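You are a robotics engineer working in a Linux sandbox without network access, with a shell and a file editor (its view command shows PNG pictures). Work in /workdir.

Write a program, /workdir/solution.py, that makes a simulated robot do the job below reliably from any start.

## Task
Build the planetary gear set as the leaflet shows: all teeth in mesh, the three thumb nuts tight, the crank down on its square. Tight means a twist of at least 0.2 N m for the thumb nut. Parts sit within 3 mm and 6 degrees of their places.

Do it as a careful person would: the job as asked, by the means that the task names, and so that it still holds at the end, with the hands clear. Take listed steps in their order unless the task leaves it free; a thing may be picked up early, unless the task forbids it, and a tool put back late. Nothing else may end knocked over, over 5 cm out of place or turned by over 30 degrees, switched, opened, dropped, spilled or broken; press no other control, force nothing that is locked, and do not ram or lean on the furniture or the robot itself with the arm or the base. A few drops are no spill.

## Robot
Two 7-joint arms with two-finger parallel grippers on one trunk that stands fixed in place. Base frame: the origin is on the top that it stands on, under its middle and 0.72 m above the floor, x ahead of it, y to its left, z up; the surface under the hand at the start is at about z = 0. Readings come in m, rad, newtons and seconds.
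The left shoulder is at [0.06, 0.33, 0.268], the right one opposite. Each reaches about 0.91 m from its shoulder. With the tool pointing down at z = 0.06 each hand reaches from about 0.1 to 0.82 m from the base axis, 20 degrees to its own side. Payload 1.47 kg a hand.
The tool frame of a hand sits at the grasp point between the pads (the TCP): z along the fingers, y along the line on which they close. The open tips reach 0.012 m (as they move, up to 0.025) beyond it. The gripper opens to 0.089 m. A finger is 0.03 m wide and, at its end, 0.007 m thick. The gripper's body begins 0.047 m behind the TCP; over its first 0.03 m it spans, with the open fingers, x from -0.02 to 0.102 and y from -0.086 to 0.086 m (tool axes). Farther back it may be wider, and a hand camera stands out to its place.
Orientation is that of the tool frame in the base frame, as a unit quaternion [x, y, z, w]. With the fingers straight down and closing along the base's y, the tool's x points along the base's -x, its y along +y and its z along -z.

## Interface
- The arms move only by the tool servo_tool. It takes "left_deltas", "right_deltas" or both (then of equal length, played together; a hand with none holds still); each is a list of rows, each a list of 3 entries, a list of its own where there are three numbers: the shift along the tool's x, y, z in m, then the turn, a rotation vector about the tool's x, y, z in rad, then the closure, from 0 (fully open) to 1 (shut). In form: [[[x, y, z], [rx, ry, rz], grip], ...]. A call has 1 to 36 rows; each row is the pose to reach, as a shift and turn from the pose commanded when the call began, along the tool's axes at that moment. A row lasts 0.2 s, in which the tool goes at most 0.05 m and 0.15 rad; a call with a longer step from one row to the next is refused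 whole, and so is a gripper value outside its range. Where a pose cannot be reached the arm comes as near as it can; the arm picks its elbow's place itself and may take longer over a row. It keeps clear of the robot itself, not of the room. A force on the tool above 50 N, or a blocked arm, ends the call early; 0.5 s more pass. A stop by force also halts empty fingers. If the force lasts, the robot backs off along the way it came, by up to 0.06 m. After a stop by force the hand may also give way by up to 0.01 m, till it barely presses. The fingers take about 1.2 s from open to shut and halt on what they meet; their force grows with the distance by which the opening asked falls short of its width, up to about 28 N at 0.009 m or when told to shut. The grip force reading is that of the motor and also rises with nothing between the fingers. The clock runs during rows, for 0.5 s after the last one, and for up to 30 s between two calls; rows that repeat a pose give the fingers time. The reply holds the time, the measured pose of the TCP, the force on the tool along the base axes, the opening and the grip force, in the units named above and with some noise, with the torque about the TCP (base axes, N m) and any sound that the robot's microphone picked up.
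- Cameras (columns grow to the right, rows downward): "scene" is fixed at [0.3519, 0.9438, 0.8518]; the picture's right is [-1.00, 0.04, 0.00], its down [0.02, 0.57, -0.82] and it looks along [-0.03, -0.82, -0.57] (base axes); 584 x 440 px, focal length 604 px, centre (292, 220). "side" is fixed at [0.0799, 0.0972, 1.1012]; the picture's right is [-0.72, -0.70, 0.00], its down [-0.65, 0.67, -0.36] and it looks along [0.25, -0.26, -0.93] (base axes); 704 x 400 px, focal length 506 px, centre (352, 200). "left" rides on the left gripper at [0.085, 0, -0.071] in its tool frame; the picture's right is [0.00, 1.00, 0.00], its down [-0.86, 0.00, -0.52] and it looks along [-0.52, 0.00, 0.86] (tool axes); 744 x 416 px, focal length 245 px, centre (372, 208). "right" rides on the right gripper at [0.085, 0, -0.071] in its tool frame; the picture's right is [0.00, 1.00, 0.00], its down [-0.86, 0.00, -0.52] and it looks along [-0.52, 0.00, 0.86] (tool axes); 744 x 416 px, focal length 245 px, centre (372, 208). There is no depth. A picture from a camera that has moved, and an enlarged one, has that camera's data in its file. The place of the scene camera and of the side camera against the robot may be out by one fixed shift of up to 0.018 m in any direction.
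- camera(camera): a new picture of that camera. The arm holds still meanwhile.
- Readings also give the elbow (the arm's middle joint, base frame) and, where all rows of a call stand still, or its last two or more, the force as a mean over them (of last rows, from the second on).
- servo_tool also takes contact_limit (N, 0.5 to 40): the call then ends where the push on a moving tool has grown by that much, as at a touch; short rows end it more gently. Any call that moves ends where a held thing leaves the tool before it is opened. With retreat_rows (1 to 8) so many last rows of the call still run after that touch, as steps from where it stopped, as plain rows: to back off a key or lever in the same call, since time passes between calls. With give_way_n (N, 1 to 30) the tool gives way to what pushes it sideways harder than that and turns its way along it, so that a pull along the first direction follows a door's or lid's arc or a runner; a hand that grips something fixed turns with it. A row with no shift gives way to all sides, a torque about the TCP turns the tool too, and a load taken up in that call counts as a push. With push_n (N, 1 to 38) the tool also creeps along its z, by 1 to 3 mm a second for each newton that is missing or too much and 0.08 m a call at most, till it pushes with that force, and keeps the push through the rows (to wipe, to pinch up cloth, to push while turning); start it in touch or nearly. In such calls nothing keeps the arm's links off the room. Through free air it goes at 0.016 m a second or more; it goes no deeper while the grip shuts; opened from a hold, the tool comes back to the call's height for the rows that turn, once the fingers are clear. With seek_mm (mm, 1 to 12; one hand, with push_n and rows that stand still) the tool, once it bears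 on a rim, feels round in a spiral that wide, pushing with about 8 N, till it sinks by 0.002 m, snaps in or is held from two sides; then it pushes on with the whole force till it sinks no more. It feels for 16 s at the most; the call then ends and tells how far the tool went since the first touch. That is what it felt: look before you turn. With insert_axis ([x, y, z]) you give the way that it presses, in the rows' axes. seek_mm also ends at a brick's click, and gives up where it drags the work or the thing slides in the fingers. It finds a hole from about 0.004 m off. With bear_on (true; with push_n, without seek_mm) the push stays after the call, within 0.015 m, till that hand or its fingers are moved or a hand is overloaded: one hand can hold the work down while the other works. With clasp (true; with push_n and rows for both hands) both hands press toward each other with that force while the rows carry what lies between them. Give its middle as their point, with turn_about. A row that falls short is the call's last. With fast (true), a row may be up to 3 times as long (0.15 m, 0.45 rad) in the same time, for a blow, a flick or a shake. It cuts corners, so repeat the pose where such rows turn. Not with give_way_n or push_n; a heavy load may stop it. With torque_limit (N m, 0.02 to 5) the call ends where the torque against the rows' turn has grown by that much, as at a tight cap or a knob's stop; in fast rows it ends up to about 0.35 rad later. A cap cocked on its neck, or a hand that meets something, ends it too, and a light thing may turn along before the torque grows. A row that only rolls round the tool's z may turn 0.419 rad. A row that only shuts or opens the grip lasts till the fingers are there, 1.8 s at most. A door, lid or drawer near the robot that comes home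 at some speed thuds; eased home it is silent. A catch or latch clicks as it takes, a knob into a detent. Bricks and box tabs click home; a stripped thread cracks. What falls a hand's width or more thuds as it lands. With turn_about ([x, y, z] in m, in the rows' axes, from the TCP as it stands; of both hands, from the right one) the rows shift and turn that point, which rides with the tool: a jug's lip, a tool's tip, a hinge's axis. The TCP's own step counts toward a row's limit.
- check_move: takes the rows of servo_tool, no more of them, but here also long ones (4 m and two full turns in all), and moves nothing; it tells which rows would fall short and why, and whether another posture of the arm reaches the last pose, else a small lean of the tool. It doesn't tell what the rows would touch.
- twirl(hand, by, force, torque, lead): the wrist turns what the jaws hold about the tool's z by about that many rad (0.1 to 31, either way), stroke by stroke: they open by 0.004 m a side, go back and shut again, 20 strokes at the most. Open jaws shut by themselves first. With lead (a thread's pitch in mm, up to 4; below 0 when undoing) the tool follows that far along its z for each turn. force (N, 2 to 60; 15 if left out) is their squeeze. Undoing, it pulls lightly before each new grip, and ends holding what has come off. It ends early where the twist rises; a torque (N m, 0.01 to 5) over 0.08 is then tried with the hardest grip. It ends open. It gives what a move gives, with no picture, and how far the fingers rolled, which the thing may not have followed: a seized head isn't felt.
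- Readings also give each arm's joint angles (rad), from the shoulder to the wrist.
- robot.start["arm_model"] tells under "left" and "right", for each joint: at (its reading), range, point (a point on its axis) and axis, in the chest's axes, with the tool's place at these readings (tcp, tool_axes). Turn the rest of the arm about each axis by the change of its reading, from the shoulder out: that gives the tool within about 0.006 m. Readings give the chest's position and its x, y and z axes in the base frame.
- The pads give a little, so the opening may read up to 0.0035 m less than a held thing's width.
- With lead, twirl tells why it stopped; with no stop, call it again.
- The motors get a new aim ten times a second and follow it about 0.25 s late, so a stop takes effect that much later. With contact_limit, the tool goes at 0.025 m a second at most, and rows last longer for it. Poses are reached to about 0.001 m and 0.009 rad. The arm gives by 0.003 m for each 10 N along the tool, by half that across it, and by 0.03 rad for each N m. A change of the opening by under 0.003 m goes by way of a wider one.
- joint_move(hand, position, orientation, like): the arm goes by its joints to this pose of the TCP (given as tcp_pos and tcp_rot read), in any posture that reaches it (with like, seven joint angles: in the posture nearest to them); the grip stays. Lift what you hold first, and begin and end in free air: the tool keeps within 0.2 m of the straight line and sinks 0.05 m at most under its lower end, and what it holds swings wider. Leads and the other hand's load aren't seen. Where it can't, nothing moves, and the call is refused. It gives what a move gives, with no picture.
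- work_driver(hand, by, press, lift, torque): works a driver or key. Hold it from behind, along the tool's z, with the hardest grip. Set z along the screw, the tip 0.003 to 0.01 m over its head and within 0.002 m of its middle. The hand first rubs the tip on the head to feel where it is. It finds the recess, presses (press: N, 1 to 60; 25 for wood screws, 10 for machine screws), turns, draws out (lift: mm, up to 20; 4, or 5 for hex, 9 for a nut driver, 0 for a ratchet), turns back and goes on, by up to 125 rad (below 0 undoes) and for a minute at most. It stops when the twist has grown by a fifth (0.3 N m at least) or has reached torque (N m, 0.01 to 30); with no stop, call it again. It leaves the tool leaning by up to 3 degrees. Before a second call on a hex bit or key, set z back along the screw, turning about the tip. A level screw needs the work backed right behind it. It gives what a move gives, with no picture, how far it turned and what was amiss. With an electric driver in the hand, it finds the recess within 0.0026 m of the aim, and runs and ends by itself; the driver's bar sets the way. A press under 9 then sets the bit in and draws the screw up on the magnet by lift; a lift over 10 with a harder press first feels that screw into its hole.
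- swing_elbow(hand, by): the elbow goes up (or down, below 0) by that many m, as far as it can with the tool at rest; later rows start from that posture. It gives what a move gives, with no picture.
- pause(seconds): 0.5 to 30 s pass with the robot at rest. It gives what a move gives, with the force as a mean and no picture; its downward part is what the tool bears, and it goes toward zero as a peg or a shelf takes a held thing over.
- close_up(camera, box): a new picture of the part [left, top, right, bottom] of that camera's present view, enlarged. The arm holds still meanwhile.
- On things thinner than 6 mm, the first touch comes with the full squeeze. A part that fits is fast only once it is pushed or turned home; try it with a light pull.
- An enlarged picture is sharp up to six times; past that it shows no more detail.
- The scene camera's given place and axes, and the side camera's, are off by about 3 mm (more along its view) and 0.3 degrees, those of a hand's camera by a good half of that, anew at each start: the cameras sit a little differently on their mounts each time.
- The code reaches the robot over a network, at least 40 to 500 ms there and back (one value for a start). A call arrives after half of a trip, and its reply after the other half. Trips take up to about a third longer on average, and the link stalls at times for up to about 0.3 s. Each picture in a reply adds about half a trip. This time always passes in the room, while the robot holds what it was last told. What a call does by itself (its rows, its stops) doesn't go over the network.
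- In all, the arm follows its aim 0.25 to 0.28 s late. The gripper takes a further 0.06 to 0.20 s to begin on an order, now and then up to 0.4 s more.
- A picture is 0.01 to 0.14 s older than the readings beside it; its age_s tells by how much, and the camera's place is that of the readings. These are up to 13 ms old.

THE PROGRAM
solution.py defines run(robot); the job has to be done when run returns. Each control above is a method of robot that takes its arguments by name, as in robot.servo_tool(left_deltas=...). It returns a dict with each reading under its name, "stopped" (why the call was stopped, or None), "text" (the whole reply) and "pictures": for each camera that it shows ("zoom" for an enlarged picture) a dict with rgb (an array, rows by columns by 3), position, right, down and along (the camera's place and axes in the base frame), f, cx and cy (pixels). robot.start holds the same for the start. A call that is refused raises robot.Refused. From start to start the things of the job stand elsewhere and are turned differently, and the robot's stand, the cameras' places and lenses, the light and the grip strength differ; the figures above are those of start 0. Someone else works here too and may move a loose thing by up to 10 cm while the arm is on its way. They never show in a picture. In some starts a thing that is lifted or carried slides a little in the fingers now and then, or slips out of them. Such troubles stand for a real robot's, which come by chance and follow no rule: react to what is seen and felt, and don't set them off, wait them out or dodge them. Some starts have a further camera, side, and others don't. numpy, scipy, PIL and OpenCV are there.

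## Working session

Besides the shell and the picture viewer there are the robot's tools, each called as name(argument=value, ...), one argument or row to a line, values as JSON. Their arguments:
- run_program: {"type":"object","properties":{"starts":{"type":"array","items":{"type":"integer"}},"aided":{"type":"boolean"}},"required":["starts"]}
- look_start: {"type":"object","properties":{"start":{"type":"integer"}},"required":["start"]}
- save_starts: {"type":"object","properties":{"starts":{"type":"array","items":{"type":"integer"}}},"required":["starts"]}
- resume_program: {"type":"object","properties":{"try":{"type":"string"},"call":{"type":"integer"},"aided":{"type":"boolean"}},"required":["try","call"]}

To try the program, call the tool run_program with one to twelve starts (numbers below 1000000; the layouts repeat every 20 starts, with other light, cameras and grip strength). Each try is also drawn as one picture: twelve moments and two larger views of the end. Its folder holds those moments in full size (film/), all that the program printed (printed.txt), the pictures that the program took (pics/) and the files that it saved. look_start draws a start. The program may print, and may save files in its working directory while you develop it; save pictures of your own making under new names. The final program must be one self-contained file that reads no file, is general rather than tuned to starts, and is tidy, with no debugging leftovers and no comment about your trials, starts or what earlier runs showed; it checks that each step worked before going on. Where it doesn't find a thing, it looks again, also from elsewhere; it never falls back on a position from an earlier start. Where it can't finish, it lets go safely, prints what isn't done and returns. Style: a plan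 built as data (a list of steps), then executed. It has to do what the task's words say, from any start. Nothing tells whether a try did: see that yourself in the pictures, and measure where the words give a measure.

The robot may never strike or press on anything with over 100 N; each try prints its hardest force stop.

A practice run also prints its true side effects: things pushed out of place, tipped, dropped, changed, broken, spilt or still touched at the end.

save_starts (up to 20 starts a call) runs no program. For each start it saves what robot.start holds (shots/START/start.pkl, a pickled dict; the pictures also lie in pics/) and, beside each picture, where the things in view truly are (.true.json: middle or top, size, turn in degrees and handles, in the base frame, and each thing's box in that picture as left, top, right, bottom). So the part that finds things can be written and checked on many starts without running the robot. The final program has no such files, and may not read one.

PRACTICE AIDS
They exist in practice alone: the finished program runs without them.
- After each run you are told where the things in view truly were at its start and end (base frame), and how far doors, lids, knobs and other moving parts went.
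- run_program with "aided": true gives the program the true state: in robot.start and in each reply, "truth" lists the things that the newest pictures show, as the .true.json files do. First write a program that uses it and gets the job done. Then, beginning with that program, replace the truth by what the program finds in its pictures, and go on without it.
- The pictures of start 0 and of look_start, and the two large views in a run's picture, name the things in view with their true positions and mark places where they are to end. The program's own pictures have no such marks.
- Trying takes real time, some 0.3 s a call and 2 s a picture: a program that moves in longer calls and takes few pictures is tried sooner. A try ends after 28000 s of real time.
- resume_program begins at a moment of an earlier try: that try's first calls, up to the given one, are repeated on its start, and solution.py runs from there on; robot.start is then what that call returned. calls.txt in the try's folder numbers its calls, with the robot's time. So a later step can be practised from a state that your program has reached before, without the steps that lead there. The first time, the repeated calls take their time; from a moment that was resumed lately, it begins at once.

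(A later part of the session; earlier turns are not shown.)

```bash
cd /workdir; cp -r src keep/src_015; f(){ grep -vE "^       [+-] (thumb|planet|sun|ring|bridge|crank|plate)|check:|^   (plate|gripped|close|stock)" runs/015_start$1/log.txt | cut -c1-${2:-170}; }; f 103 | sed -n '6,22p'; echo ...; f 103 | tail -12; grep -c check: runs/015_start103/log.txt; grep check: runs/015_start103/log.txt | sed 's/[0-9.]\+/N/g' | sort | uniq -c | sort -rn | head -5 | cut -c1-330
```

```text
calibrate left [ 0.32  1.26 -2.91 -1.06  3.87  1.99 -1.99  0.69 -2.93] 0.808 1840
   approach left [284.88  65.37  35.36   0.     0.   165.  ] 0.085
   seen [281.27  67.16   0.     0.     0.     0.  ] 0.694 [(array([281.,  67.,   0.,   0.]), np.float64(0.59))]
      stop: stopped in row 9 (left hand): the held thing left the tool; the commanded pose is now the measured one [368.2  -10.3  123.8    0.3    0.12 132.35] [0.5, 0.3, 
TROUBLE stopped in row 9 (left hand): the held thing left the tool; the commanded pose is now the measured one 96.4 [368.2  -10.3  123.8    0.3    0.12 132.35] 0.0
   inspect bush [0.18 0.15 0.85 0.  ] 0.021 280
   inspect bush [-0.1  -0.02  0.19  0.  ] 0.035 281
   inspect bush [-0.13  0.02  0.16  0.  ] 0.047 280
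       + bush [340.11 304.32   0.     0.     0.    -0.  ] 0.794
       + bush [536.79  19.3   -0.     0.     0.     0.  ] 0.754
       + bush [299.22 126.92   0.     0.     0.    -0.  ] 0.75
       + bush [284.21 -30.    11.54  97.78   6.57 -86.16] 0.526
       - bush [ 201.77 -686.25   11.54   27.15  -94.17 -163.92] 0.469
   approach left [340.11 304.32  35.36   0.     0.   180.  ] 0.0
   seen [339.44 303.99   0.     0.     0.    -0.  ] 0.726 [(array([339., 304.,   0.,   0.]), np.float64(0.6))]
   in hand [ 0.62  0.41 -0.47] [-0.14  0.01  0.03] 0.888 113
   down [-0.18 -0.58 -0.08] [-2.4, -0.2, 0.1] [0.0, -0.03, 0.0] 12.9
...
   inspect bush [ 0.    0.03 -0.01 -0.  ] 0.017 240
       + bush [285.46 -61.78  11.54 -98.     0.38  89.78] 0.518
       - bush [ 203.97 -694.28   11.54   28.29  -93.83 -163.22] 0.298
TROUBLE no hand can get at the bush 709.6 [ 370.3  -120.7   346.7     0.      0.32   89.84] 88.7
   inspect bush [-0.03  0.18 -0.09 -0.  ] 0.02 197
   inspect bush [ 0.1  -0.01 -0.33 -0.  ] 0.015 207
   inspect bush [-0.08 -0.15  0.94  0.  ] 0.009 243
       + bush [ 175.94 -684.62   11.54   47.29   85.83  -28.86] 0.579
       - bush [286.   -63.42  11.54 -97.89   4.55  87.34] 0.523
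calibrate right [-0.6  -0.    2.94  0.27 -1.23 -0.13  0.31 -0.38  2.48] 0.835 1297
      stop: stopped in row 23 (right hand): the force on the tool passed its limit at 73 N (the readings are from after the stop); the commanded pose is now the measured 
TROUBLE stopped in row 23 (right hand): the force on the tool passed its limit at 73 N (the readings are from after the stop); the commanded pose is now the measured one 
0
```

View /workdir/runs/015_start103/film.png

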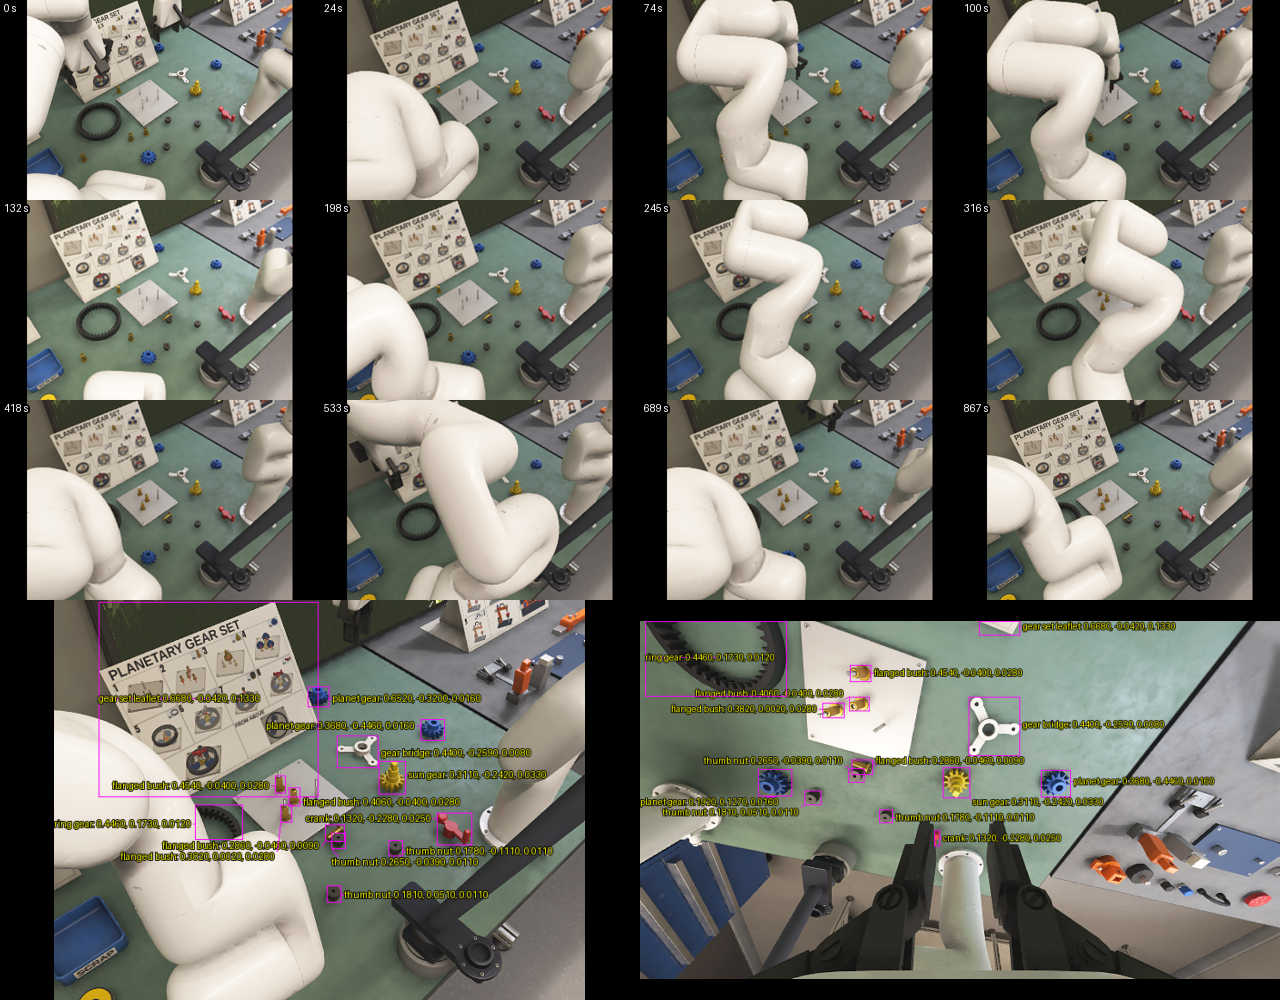

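```bash
cd /workdir; f(){ grep -vE "^       [+-] (thumb|planet|sun|ring|bridge|crank|plate)|check:|^   (plate|gripped|stock)|^TROUBLE stopped" runs/015_start$1/log.txt | sed -E 's/stopped in row ([0-9]+) \((\w+) hand\): /r\1 /; s/; the commanded[^[]*/ /; s/ +/ /g; s/np.float64|array//g' | cut -c1-${2:-150}; }; grep "73 N" runs/015_start103/log.txt | head -1 | cut -c190-; f 116 | sed -n '/STEP bush on stud 1/,$p' | grep -v "inspect bush.* 0.0[0-9]* [0-9]*$" | head -64
```

```text
   112.4    15.63   29.15  153.72] [4.2, 3.2, 0.8] 0.02
STEP bush on stud 1 120.5
 approach left [265.16 133.8 35.36 0. 0. 120. ] 0.0
 seen [264.19 132.61 0. 0. 0. 0. ] 0.776 [(([264., 133., 0., 0.]), (0.67))]
 close [264.51 131.98 0. 0. 0. 0.01] [ 0.33 -0.63 0.18] 0.936 271
TROUBLE the bush has slipped out 139.1 [454.6 -39.4 126.7 0.37 0.49 149.87] 0.0
 + bush [271.52 272.55 -0. 0. 0. -0. ] 0.715
 + bush [249.4 189.56 0. 0. 0. -0. ] 0.69
 + bush [415.94 -1.12 -0. 0. 0. 0. ] 0.552
 - bush [ 201.5 -687.58 11.54 16.41 -96.62 -170.36] 0.342
 approach left [415.94 -1.12 35.36 0. 0. 165. ] 1.992
 seen [411.11 -5.64 0. 0. 0. 0.01] 0.624 [(([411., -6., 0., 0.]), (0.37))]
 close [414.26 -6.26 0. 0. 0. 0. ] [ 3.15 -0.62 -0.13] 0.438 141
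 + bush [249.89 189.37 -0. 0. 0. -0. ] 0.711
 + bush [271.19 272.63 -0. 0. 0. -0. ] 0.693
 + bush [417.13 -10.24 -0. 0. 0. 0. ] 0.549
TROUBLE no hand can get at the bush 313.2 [ 372.2 -119.7 349.1 0.08 0.24 90.4 ] 88.4
 + bush [249.41 189.52 0. 0. 0. -0. ] 0.716
 + bush [271.09 272.62 -0. 0. 0. -0. ] 0.691
 + bush [416.72 -10.48 0. 0. 0. 0. ] 0.534
 - bush [ 178.89 -683.81 11.54 69.67 68.93 -45.31] 0.43
TROUBLE no hand can get at the bush 407.4 [ 369.3 -120.2 350.5 -0.24 0.08 89.84] 88.4
 + bush [271.58 270.86 -0. 0. 0. 0. ] 0.677
 + bush [250.21 188.14 -0. 0. 0. 0. ] 0.665
 + bush [ 177.58 -684.06 11.54 46.9 86.05 -28.59] 0.65
 - bush [416.86 -10.13 0. 0. 0. 0. ] 0.553
calibrate right [-0.17 -0.18 2.26 0.87 -0.35 0.09 0.17 0.17 3.4 ] 0.845 1624
 approach right [ 250.21 188.14 35.36 0. 0. -105. ] 0.0
 seen [249.77 188.62 -0. 0. 0. 0. ] 0.8 [(([250., 189., 0., 0.]), (0.74)), (([419., -11., 89., 42.]), (0.22))]
 close [249.73 188.71 -0. 0. 0. 0. ] [-0.04 0.1 -0.03] 0.902 269
 in hand [-0.13 0.32 0.24] [-0.28 -0.09 -0. ] 0.883 133
 down [0.56 0.17 0.47] [0.3, 0.0, 0.4] [-0.03, 0.0, 0.02] 14.3
 inspect bush [-0.4 -0.01 -0.87 0.08] 0.836 202
STEP bush on stud 2 597.3
 stop: r18 the force on the tool passed its limit at 62 N (the readings are from after the stop) [ 315.8 -691. 113.3 13.66 28.89 157.57] [4.7, 2.0, 1.
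 + bush [271.73 271.17 -0. 0. 0. 0. ] 0.684
 + bush [416.64 -9.92 -0. 0. 0. 0. ] 0.488
 approach right [ 421.09 -5.47 36.91 -14.18 14.18 -135. ] 2.989
 seen [414.23 -10.76 -0. 0. 0. 0. ] 0.155 []
TROUBLE the bush is no longer there 690.1 [ 437.3 10.4 104.8 -14.14 14.23 -134.95] 31.4
 + bush [271.49 271.09 -0. 0. 0. 0. ] 0.667
 + bush [416.49 -9.88 0. 0. 0. 0. ] 0.319
 + bush [270.75 272.21 -0. 0. 0. 0. ] 0.738
 + bush [408.61 8.93 -0. 0. 0. 0. ] 0.593
 - bush [ 249.97 -243.99 11.54 71.02 -67.53 -133.56] 0.462
 - bush [416.04 -9.98 -0. 0. 0. -0.01] 0.374
 approach right [ 270.75 272.21 35.36 0. 0. -105. ] 0.2
 seen [271.1 271.48 -0. 0. 0. 0. ] 0.784 [(([271., 271., 0., 0.]), (0.71))]
 close [271.39 272.13 -0. 0. 0. 0.01] [0.29 0.65 0.12] 0.956 270
 in hand [-0.35 -0.24 0.71] [ 0.09 0.11 -0.02] 0.915 123
 down [0.37 0.53 1.16] [0.4, -0.3, 0.9] [0.0, -0.01, -0.02] 13.9
 inspect bush [-0.32 -0.62 -0.64 0.11] 0.871 203
STEP bush on stud 3 878.0
 approach right [ 408.61 8.93 35.36 0. 0. -150. ] 1.949
 seen [411.85 -8.82 0. 0. 0. -0. ] 0.63 [(([411., -9., 0., 0.]), (0.26)), (([ 251., -244., -78., -59.]), (0.27))]
 + bush [416.17 -1.08 0. 0. 0. 0. ] 0.319
 + bush [408.32 8.88 -0. 0. 0. 0.01] 0.645
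 - bush [ 248.07 -244.12 11.54 73.48 -64.84 -131.42] 0.464
 - bush [416.02 -10.36 0. 0. 0. -0.01] 0.37
TROUBLE no hand can get at the bush 1005.7 [ 497.9 50.1 220.5 0. -0.23 -179.66] 88.9
 + bush [416.27 -9.85 0. 0. 0. 0. ] 0.329
 + bush [408.35 8.86 0. 0. 0. 0. ] 0.613
 - bush [ 248.13 -244.24 11.54 72.75 -65.66 -132.07] 0.462
 - bush [416.2 -10.04 0. 0. 0. -0.01] 0.374
TROUBLE no hand can get at the bush 1150.4 [503.3 50.7 221.8 0.23 0.11 180. ] 88.9
```

View /workdir/runs/015_start116/film.png

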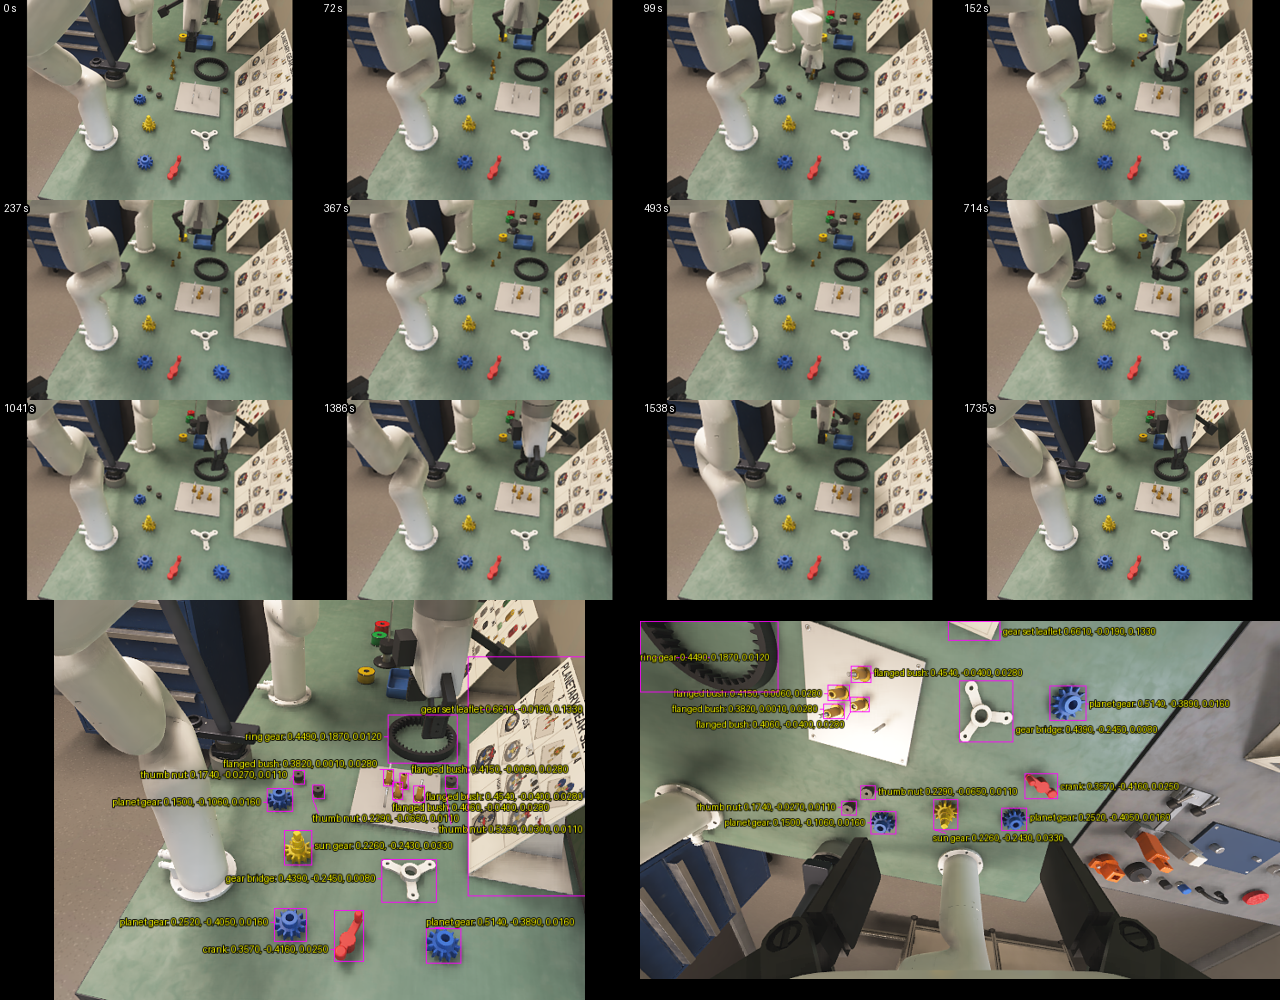

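```bash
cd /workdir; cat > dev/lg.sh <<'E'
#!/bin/bash
# usage: lg.sh run_dir [width]
grep -vE "^       [+-] |^TROUBLE stopped" /workdir/runs/$1/log.txt | sed -E 's/stopped in row ([0-9]+) \((\w+) hand\): /r\1 /; s/; the commanded[^[]*/ /; s/ +/ /g; s/np.float64|array//g; s/\[ /[/g; s/ \]/]/g' | cut -c1-${2:-150}
E
chmod +x dev/lg.sh; grep -E "calibrate|stock|plate \[" runs/015_start101/log.txt | head -14 | cut -c1-200; for s in 101 102 106 118; do echo == $s; grep -A22 "stop:.*left the tool" runs/015_start$s/log.txt | grep -E "stop:|\+ bush" | sed -E 's/stopped in row ([0-9]+) \((\w+) hand\): /r\1 /; s/; the commanded[^[]*/ /; s/ +/ /g' | cut -c1-130; done; echo; dev/lg.sh 015_start107 | grep -B5 -A3 "jaws missed"; for s in 104 111 118; do dev/lg.sh 015_start$s 200 | grep -B6 -A4 -E "can't get to|fell short" | cut -c1-200; done
```

```text
   stock [ 404.83 -145.81   -0.      0.      0.     -0.14] [527.47 484.35   0.     0.     0.    -0.14] [ 555.03 -111.84    0.      0.      0.     -3.23]
       - plate [ 404.83 -145.81   -0.      0.      0.     -0.14] 0.787
   stock [ 404.83 -145.81   -0.      0.      0.     -0.14] [527.47 484.35   0.     0.     0.    -0.14] [ 555.03 -111.84    0.      0.      0.     -3.23]
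       - plate [ 404.83 -145.81   -0.      0.      0.     -0.14] 0.787
calibrate right [ 0.76  0.96 -0.98 -1.83 -1.47 -1.15  1.69  0.63 -1.32] 0.271 1712
   stock [ 405.03 -145.51    0.      0.      0.     -0.11] [527.47 484.35   0.     0.     0.    -0.14] [ 555.03 -111.84    0.      0.      0.     -3.23]
       - plate [ 405.03 -145.51    0.      0.      0.     -0.11] 0.783
   stock [ 405.03 -145.51    0.      0.      0.     -0.11] [527.47 484.35   0.     0.     0.    -0.14] [ 555.03 -111.84    0.      0.      0.     -3.23]
       - plate [ 405.03 -145.51    0.      0.      0.     -0.11] 0.783
calibrate right [ 1.04  0.55 -0.97 -1.69 -2.66 -2.1   1.63  0.41 -1.47] 0.28 1743
   stock [ 405.54 -146.06    0.      0.      0.     -0.08] [527.47 484.35   0.     0.     0.    -0.14] [ 555.03 -111.84    0.      0.      0.     -3.23]
       - plate [ 405.54 -146.06    0.      0.      0.     -0.08] 0.758
   stock [ 405.54 -146.06    0.      0.      0.     -0.08] [527.47 484.35   0.     0.     0.    -0.14] [ 555.03 -111.84    0.      0.      0.     -3.23]
       - plate [ 405.54 -146.06    0.      0.      0.     -0.08] 0.758
== 101
 stop: r9 the held thing left the tool [ 363.6 38.2 125.4 -0.05 0.1 -126.25] [3.1, -4.1, -0.6] 0.0
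 + bush [269.68 190.15 -0. 0. 0. -0. ] 0.733
 stop: r9 the held thing left the tool [ 376.7 5.1 124.8 -0.39 0.13 -150.09] [2.4, -3.9, -0.6] 0.0
 + bush [299.78 152.16 -0. 0. 0. -0. ] 0.706
== 102
 stop: r1 the held thing left the tool [ 314.7 373.4 77.8 0.08 0.24 -165.07] [0.5, 0.0, 1.3] 0.0
 + bush [156.96 218.02 0. 0. 0. 0. ] 0.649
== 106
 stop: r1 the held thing left the tool [295.4 93.7 75.8 -0.16 -0.04 120. ] [-0.4, -0.4, -0.6] 0.0
 + bush [196.68 177.7 0. 0. 0. 0. ] 0.748
 + bush [220.07 70.95 11.54 -87.21 -44.71 117.14] 0.666
 + bush [203.78 -39.69 -0. 0. 0. 0. ] 0.613
 + bush [290.81 94.18 -0. 0. 0. -0. ] 0.576
== 118
 stop: r1 the held thing left the tool [234. 101.1 75.4 -0.08 0.08 90. ] [-0.8, 0.4, 0.1] 0.0
 + bush [166.93 -29.3 -0. 0. 0. -0. ] 0.776
 + bush [231.57 105.22 0. 0. 0. 0. ] 0.739
 + bush [198.54 54.23 -0. 0. 0. -0. ] 0.697
 + bush [258.6 19.88 -0. 0. 0. -0. ] 0.669

STEP planet gear 2 in mesh 300.5
 approach right [139.35 -211.69 46.45 -15.61 12.59 -128.88] 1.758
 seen [134.41 -216.94 -0. 0. 0. 4.73] 0.641 [(([134., -217., 0., 0.]), (0.57))]
 close [134.27 -216.7 -0. 0. 0. 4.96] [-0.14 0.24 3.97] 0.827 584
 gripped [-0.23 0.28 -0.61 -0.2 -0.06 0.09] 0.0 [-0.2, 0.8, -0.3] 15.7
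TROUBLE the jaws missed the planet gear 314.8 [138.5 -212.1 45.8 -15.26 13.1 -129.99] 0.0
 stock [406.49 -139.55 0. 0. 0. 0.01] [574.76 -158.41 0. 0. 0. -0.57] [529.45 488.97 0. 0. 0. 0.09]
 check: 20 left hand would fall short: row 20 (row 20: the arm would me ... (row 20: the arm would meet the robot's body; short by 0.003 m and 0.0 rad
 check: 26 left hand would fall short: row 26 (row 26: the arm would me ... (row 26: the arm would meet the robot's body; short by 0.003 m and 0.0 rad
 check: 17 left hand would fall short: row 2 (row 2: the arm would meet ... (row 2: the arm would meet the other arm; short by 0.013 m and 0.0 rad; another posture of the arm reaches the last pose)
 check: 25 left hand would fall short: row 2 (row 2: the arm would meet ... (row 2: the arm would meet the other arm; short by 0.013 m and 0.0 rad; another posture of the arm reaches the last pose)
 check: 27 left hand would fall short: row 2 (row 2: the arm would meet ... (row 2: the arm would meet the other arm; short by 0.013 m and 0.0 rad; another posture of the arm reaches the last pose)
 check: 13 left hand would fall short: row 2, 3, 4 (row 2: the arm woul ... (row 2: the arm would meet the other arm; short by 0.013 m and 0.0 rad; another posture of the arm reaches the last pose)
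 check: 26 left hand would fall short: row 2 (row 2: the arm would meet ... (row 2: the arm would meet the other arm; short by 0.013 m and 0.0 rad; another posture of the arm reaches the last pose)
 check: 29 left hand would fall short: row 2 (row 2: the arm would meet ... (row 2: the arm would meet the other arm; short by 0.013 m and 0.0 rad; another posture of the arm reaches the last pose)
TROUBLE the hand can't get to the place 928.0 [137.3 -165.9 74.4 -19.37 -5.03 105.1] 25.8
 fell short [-10.75 1.2 34.61 0. 0. 0.] [0.745, 0.147, 0.646, 2.393, -0.374, 0.298, 0.403] clock: 935.2
left_tcp_pos: [0.1388, -0.1673, 0.1138]
left_tcp_rot: [0.782, -0.599, 0.137, 0.107]
left_force: [-0.5, 0.1, -0.8]
left_wrist_torque: [0.01, 0.0, 0.01]
--
left_grip_force: 28.1
left_joint angles: [0.745, 0.147, 0.646, 2.393, -0.374, 0.298, 0.403]
left_elbow: [0.0999, 0.
 check: 14 left hand would fall short: row 1 (row 1: the arm would meet ... (row 1: the arm would meet the other arm; short by 0.016 m and 0.0 rad; another posture of the arm reaches the last pose)
 check: 17 left hand would fall short: row 1 (row 1: the arm would meet ... (row 1: the arm would meet the other arm; short by 0.016 m and 0.0 rad; another posture of the arm reaches the last pose)
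 check: 16 left hand would fall short: row 1 (row 1: the arm would meet ... (row 1: the arm would meet the other arm; short by 0.016 m and 0.0 rad; another posture of the arm reaches the last pose)
 fell short [-80.87 0.54 222.14 0. 0. 0.] [0.747, 0.148, 0.646, 2.393, -0.374, 0.297, 0.403] clock: 936.5
left_tcp_pos: [0.1386, -0.1674, 0.1136]
left_tcp_rot: [0.782, -0.599, 0.137, 0.107]
left_force: [-0.1, -0.6, -0.2]
left_wrist_torque: [0.0, -0.02, 0.02]
 check: 14 right hand would fall short: row 1, 2 (row 1: the arm would ... (row 1: the arm would meet the other arm; short by 0.011 m and 0.0 rad; another posture of the arm reaches the last pose)
 check: 17 right hand would fall short: row 1, 2 (row 1: the arm would ... (row 1: the arm would meet the other arm; short by 0.011 m and 0.0 rad; another posture of the arm reaches the last pose)
 check: 19 right hand would fall short: row 1, 2 (row 1: the arm would ... (row 1: the arm would meet the other arm; short by 0.011 m and 0.0 rad; another posture of the arm reaches the last pose)
 check: 14 right hand would fall short: row 1, 2 (row 1: the arm would ... (row 1: the arm would meet the other arm; short by 0.011 m and 0.0 rad; another posture of the arm reaches the last pose)
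 check: 23 right hand would fall short: row 1, 2 (row 1: the arm would ... (row 1: the arm would meet the other arm; short by 0.011 m and 0.0 rad; another posture of the arm reaches the last pose)
 check: 25 right hand would fall short: row 1, 2 (row 1: the arm would ... (row 1: the arm would meet the other arm; short by 0.011 m and 0.0 rad; another posture of the arm reaches the last pose)
TROUBLE the hand can't get to the place 205.2 [137.9 200. 75.9 -0.13 -0.32 135.23] 13.7
 fell short [-0.19 0.15 59.9 -0. -0. 0.15] [1.134, 0.408, 0.316, 1.946, -0.178, 0.815, 2.332] clock: 208.6
left_tcp_pos: [0.1873, 0.7822, 0.3819]
left_tcp_rot: [0.989, 0.147, 0.0, 0.001]
left_force: [0.2, -0.2, 1.3]
left_wrist_torque: [-0.01, 0.0, 0.01]
--
left_grip_force: 0.1
left_joint angles: [0.019, -0.038, -1.288, 1.611, -0.037, 1.543, -0.974]
left_elbow: [0.0609, 0.38
 check: 16 right hand would fall short: row 1, 2 (row 1: the arm would ... (row 1: the arm would meet the other arm; short by 0.018 m and 0.0 rad; another posture of the arm reaches the last pose)
 check: 21 right hand would fall short: row 1, 2 (row 1: the arm would ... (row 1: the arm would meet the other arm; short by 0.018 m and 0.0 rad; another posture of the arm reaches the last pose)
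 check: 22 right hand would fall short: row 1, 2 (row 1: the arm would ... (row 1: the arm would meet the other arm; short by 0.018 m and 0.0 rad; another posture of the arm reaches the last pose)
 fell short [-1.37 -0.67 260.3 0. 0. 0.] [1.134, 0.41, 0.316, 1.946, -0.178, 0.815, 2.332] clock: 209.6
left_tcp_pos: [0.1873, 0.7821, 0.3819]
left_tcp_rot: [0.989, 0.147, 0.0, 0.001]
left_force: [0.5, 0.7, 1.0]
left_wrist_torque: [-0.01, 0.01, 0.02]
 inspect bush [0.08 -0.44 -0.23 -0.1] 0.718 213
STEP sun gear on the middle bush 331.4
 approach left [138.32 -143.79 59.37 0. 0. 106.64] 0.0
 seen [136.47 -142.18 0. 0. 0. 47.09] 0.667 [(([136., -142., 0., 0.]), (0.6))]
 close [136.82 -142.51 0. 0. 0. 46.36] [0.35 -0.34 -12.84] 0.846 739
 gripped [0.19 -0.45 -0.97 0.09 0.07 -0.1] 21.6 [0.7, 0.7, 0.3] 28.0
 fell short [-59.88 -211.31 3.27 -0.04 0.04 28.58] [1.37, 0.127, 0.04, 2.138, -0.005, 0.876, 0.126] clock: 346.7
left_tcp_pos: [0.1363, -0.142, 0.1454]
left_tcp_rot: [0.8, -0.6, 0.0, 0.001]
left_force: [0.9, -0.7, -0.1]
left_wrist_torque: [0.01, -0.03, 0.03]
left_opening: 0.0216
left_grip_force: 27.5
left_joint angles: [1.37, 0.127, 0.04, 2.138, -0.005, 0.876, 0.126]
left_elbow: [0.0766, 0.2398, 0
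TROUBLE the arm fell short 346.7 [136.3 -142. 145.4 -0.09 0.07 106.26] 21.6
 in hand [0.68 0.54 -0.33] [-0.05 0.64 -0.11] 0.749 528
 set down [239.03 221.78 2.65 1.35 1.99 89.83] [242. 220.6 61.3 1.52 2.56 149.84] 1.552 21.6
calibrate right [0.38 -0.45 -2.44 0.27 -2.08 -0.84 0.02 -0.04 3.58] 0.84 1105
 approach right [240.16 221.01 59.37 0. 0. -115.] 0.0
```

```bash
cd /workdir; for d in runs/015_*; do awk -v d=${d##*start} '/^STEP/{s=$2" "$3" "$4" "$5} /in hand\?|worked|twirl [a-z]/{ if ($0 !~ /torque asked/) print d, s, $0; if ($0 ~ /in hand\?/) {getline; print d, s, $0}}' $d/log.txt; done | sed -E 's/ +/ /g' | cut -c1-170; cat > dev/stats.py <<'E'
import sys,glob,re,numpy as np,collections
np.set_printoptions(precision=2,suppress=True,linewidth=170)
S=collections.defaultdict(list)
for f in sorted(glob.glob(f'/workdir/runs/{sys.argv[1]}_*/log.txt')):
    for l in open(f):
        if l.startswith('STEP'): k=l.split()[1]+('T' if 'tight' in l else '')
        m=re.match(r'   (in hand|down|inspect|close|seen|gripped) ',l)
        if m:
            n=[float(x) for x in re.findall(r'-?\d+\.\d*|-?\d+',l.split('[(')[0])]
            if m[1]=='in hand':
                S['hand',k].append(n[:7])
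                if max(map(abs,n[:3]))>2 or max(map(abs,n[3:6]))>2.5: print('slide',f.split('/')[-2],k,n[:7])
            if m[1]=='down': S['down',k].append(n[:3])
            if m[1]=='inspect' and n[4]>0.2: S['inspect',k].append(n[:3]+n[4:5])
            if m[1]=='close': S['close',k].append(n[6:8]+n[9:10])
            if m[1]=='seen': S['seen',k].append(n[6:7])
for key in sorted(S): a=np.array(S[key]); print(*key,len(a),np.median(a,0),a.min(0),a.max(0))
E
./py dev/stats.py 015; grep -h "twirl" runs/015_start10[12]/log.txt | sed -E 's/ +/ /g' | head -9 | cut -c1-150
```

```text
101 bush on stud 1 worked None [48.76 0.24 9.83 -0.05 -0.02 30.15]
102 bush on stud 1 worked None [48.98 -0.47 10.89 0.03 0.12 14.58]
102 planet gear 1 in worked None [48.85 -1.14 12.3 -0.13 -0.29 44.34]
103 bush on stud 1 worked None [48.63 -1.12 9.86 0.26 0.13 60.09]
104 bush on stud 2 worked None [-23.71 41.34 12.12 0.15 0.31 15.25]
104 bush on stud 2 in hand? [-0.75 -0.15 -0.63] [ 0.11 3.4 -0.04] 0.577 122
104 bush on stud 2 in hand [-0.2 -0.15 -2.23] [-0.24 -0.24 -0.04] 0.848 123
104 thumb nut on stud worked None [-23.58 -40.6 57.75 0.1 -0.13 -45.36]
106 planet gear 2 in in hand? [ 0.91 -0.19 -0.37] [-1.18 4.82 -0.27] 0.453 389
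106 planet gear 2 in in hand [-0.22 -0.28 -5.03] [-1.21 2.01 -0.18] 0.824 430
108 planet gear 1 in worked None [ 48.14 -0.43 12.96 -0.09 0.13 104.58]
113 bush on stud 2 worked None [-23.77 40.51 36.1 0.32 0.39 89.82]
113 planet gear 1 in worked None [48.61 1.15 12.16 -0.08 -0. -0.22]
113 planet gear 3 in worked None [-22.48 -41.63 12.14 0.13 -0.06 89.16]
113 crank down on the worked None [ 0.08 0.76 61.77 -0.1 0.25 167.85]
118 planet gear 2 in worked None [-22.88 42.35 12.84 0.18 0.29 136.34]
118 thumb nut on stud worked None [-24.03 -41.05 58.19 -0.01 0.09 -15.34]
slide 015_start104 bush [-0.2, -0.15, -2.23, -0.24, -0.24, -0.04, 0.848]
slide 015_start104 sun [-0.22, -0.99, -2.55, 0.19, 0.13, -2.31, 0.795]
slide 015_start106 planet [-0.22, -0.28, -5.03, -1.21, 2.01, -0.18, 0.824]
close bridge 10 [ 0.03 -0.04  0.82] [-0.22 -0.41  0.79] [0.49 0.42 0.87]
close bush 58 [ 0.23 -0.03  0.95] [-0.57 -0.74  0.  ] [3.15 0.7  0.99]
close crank 10 [ 0.12 -0.2   0.85] [-0.35 -0.82  0.78] [0.65 0.97 0.89]
close planet 33 [ 0.03 -0.08  0.9 ] [-0.34 -0.33  0.  ] [0.88 0.56 0.93]
close ring 10 [ 0.17 -0.05  0.65] [-0.38 -0.33  0.61] [0.51 0.14 0.69]
close sun 11 [-0.05  0.01  0.85] [-0.23 -0.34  0.81] [0.35 0.57 0.89]
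close thumb 35 [-0.01 -0.02  0.81] [-0.63 -0.9   0.68] [1.07 0.61 0.92]
down bridge 10 [ 0.38  0.1  -0.01] [-0.42 -0.38 -0.73] [0.92 0.54 1.01]
down bush 52 [ 0.38 -0.17 -0.04] [-0.46 -1.15 -1.12] [ 1.21  0.62 55.91]
down crank 11 [-0.02  0.68 -0.8 ] [-0.81 -0.61 -1.5 ] [ 0.37  1.48 12.97]
down planet 35 [ 0.33 -0.02 -0.29] [-0.6  -1.1  -1.61] [ 1.55  1.45 13.24]
down ring 10 [ 0.67 -0.12  0.12] [-0.79 -1.19 -0.73] [1.86 1.7  0.63]
down sun 10 [ 0.08  0.27 -0.39] [-0.65 -0.82 -0.9 ] [1.44 1.21 0.1 ]
down thumb 32 [-0.21  0.    0.66] [-0.67 -0.8  -0.32] [0.81 0.98 9.29]
hand bridge 10 [ 0.07 -0.16  0.03  0.   -0.03  0.09  0.77] [-0.53 -0.92 -0.5  -0.26 -0.31 -0.14  0.69] [1.21 0.42 1.01 0.43 0.84 0.2  0.9 ]
hand bush 50 [ 0.04 -0.06 -0.06 -0.01 -0.1   0.    0.88] [-1.3  -1.16 -2.23 -0.56 -1.18 -0.58  0.79] [1.09 1.02 0.88 0.51 1.55 0.4  0.94]
hand crank 10 [ 0.73  0.01 -0.96  0.03 -0.12  0.03  0.82] [-0.28 -0.97 -1.41 -0.22 -0.39 -0.23  0.78] [1.43 0.58 0.07 0.36 0.23 0.47 0.85]
hand planet 31 [ 0.15  0.07 -0.3  -0.02  0.48  0.02  0.82] [-1.   -1.16 -5.03 -1.21 -1.42 -0.32  0.71] [1.01 1.53 0.79 0.55 2.01 0.27 0.88]
hand ring 10 [ 0.21 -0.24  0.14 -0.09  0.04 -0.03  0.71] [-0.1  -0.82 -0.34 -0.26 -0.2  -0.5   0.67] [0.75 0.46 0.59 0.18 0.2  0.58 0.72]
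hand sun 11 [ 0.42  0.17 -0.3   0.02  0.38 -0.02  0.79] [-0.22 -0.99 -2.55 -0.29  0.13 -2.31  0.75] [0.95 0.65 0.19 0.19 0.64 0.13 0.83]
hand thumb 35 [ 0.29  0.07 -0.25 -0.05  0.75  0.01  0.89] [-1.45 -0.88 -1.95 -0.44  0.16 -0.22  0.81] [1.24 0.78 1.69 1.23 1.42 0.3  1.  ]
inspect bridge 10 [ 0.4  -0.15  0.55  0.73] [-0.66 -0.47  0.07  0.63] [0.8  0.65 0.95 0.82]
inspect bush 46 [-0.26 -0.03 -0.66  0.82] [-1.01 -0.72 -2.15  0.7 ] [0.49 0.64 1.58 0.91]
inspect crank 10 [-0.22  0.42 -0.68  0.73] [-0.6  -0.82 -1.42  0.63] [0.82 1.18 0.35 0.79]
inspect planet 30 [ 0.36  0.06 -0.35  0.73] [-0.52 -0.77 -1.76  0.52] [1.25 1.01 1.02 0.8 ]
inspect ring 10 [ 0.24  0.23 -0.56  0.68] [-1.11 -1.18 -0.99  0.54] [1.56 1.55 0.15 0.78]
inspect sun 10 [-0.3   0.24 -1.17  0.65] [-1.58 -0.75 -1.64  0.52] [0.55 0.89 0.24 0.69]
inspect thumb 30 [-0.27 -0.02  0.32  0.74] [-0.76 -0.54 -0.89  0.5 ] [0.4  0.86 1.37 0.83]
inspect thumbT 30 [-0.11 -0.14 -0.27  0.72] [-0.34 -0.42 -0.73  0.49] [0.28 0.51 0.89 0.87]
seen bridge 10 [0.75] [0.67] [0.78]
seen bush 63 [0.76] [0.] [0.84]
seen crank 12 [0.73] [0.] [0.78]
seen planet 34 [0.8] [0.] [0.85]
seen ring 10 [0.73] [0.66] [0.8]
seen sun 11 [0.69] [0.63] [0.75]
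seen thumb 35 [0.86] [0.74] [0.96]
 twirl None 19.199 [ 0.34 0.39 0.74 0.34 -0.01 0. ] 38.8
 twirl None 15.533 [ 1.32 0.3 0.27 0.74 0.37 -0. ] 38.8
 twirl the twist at the wrist rose to the torque asked for 2.443 [ 1.85 -0.1 -0.11 0.2 0.16 -0. ] 38.8
 twirl None 18.326 [ 0.59 -0.13 -0.18 0.44 0.26 0. ] 38.8
 twirl None 15.708 [ 0.51 0.05 -0.43 -0.19 -0.29 0. ] 38.8
 twirl the twist at the wrist rose to the torque asked for 4.171 [ 0.01 -0.44 -0.2 -0.21 0.09 0. ] 38.8
 twirl None 18.5 [ 0.89 0.39 -0.5 0.04 0.11 0. ] 38.5
 twirl None 15.708 [ 0.6 0.39 -1.35 0.28 0.38 -0. ] 38.5
 twirl the twist at the wrist rose to the torque asked for 3.613 [-1.1 -0.02 -1.25 0.21 0.55 -0. ] 38.5
```

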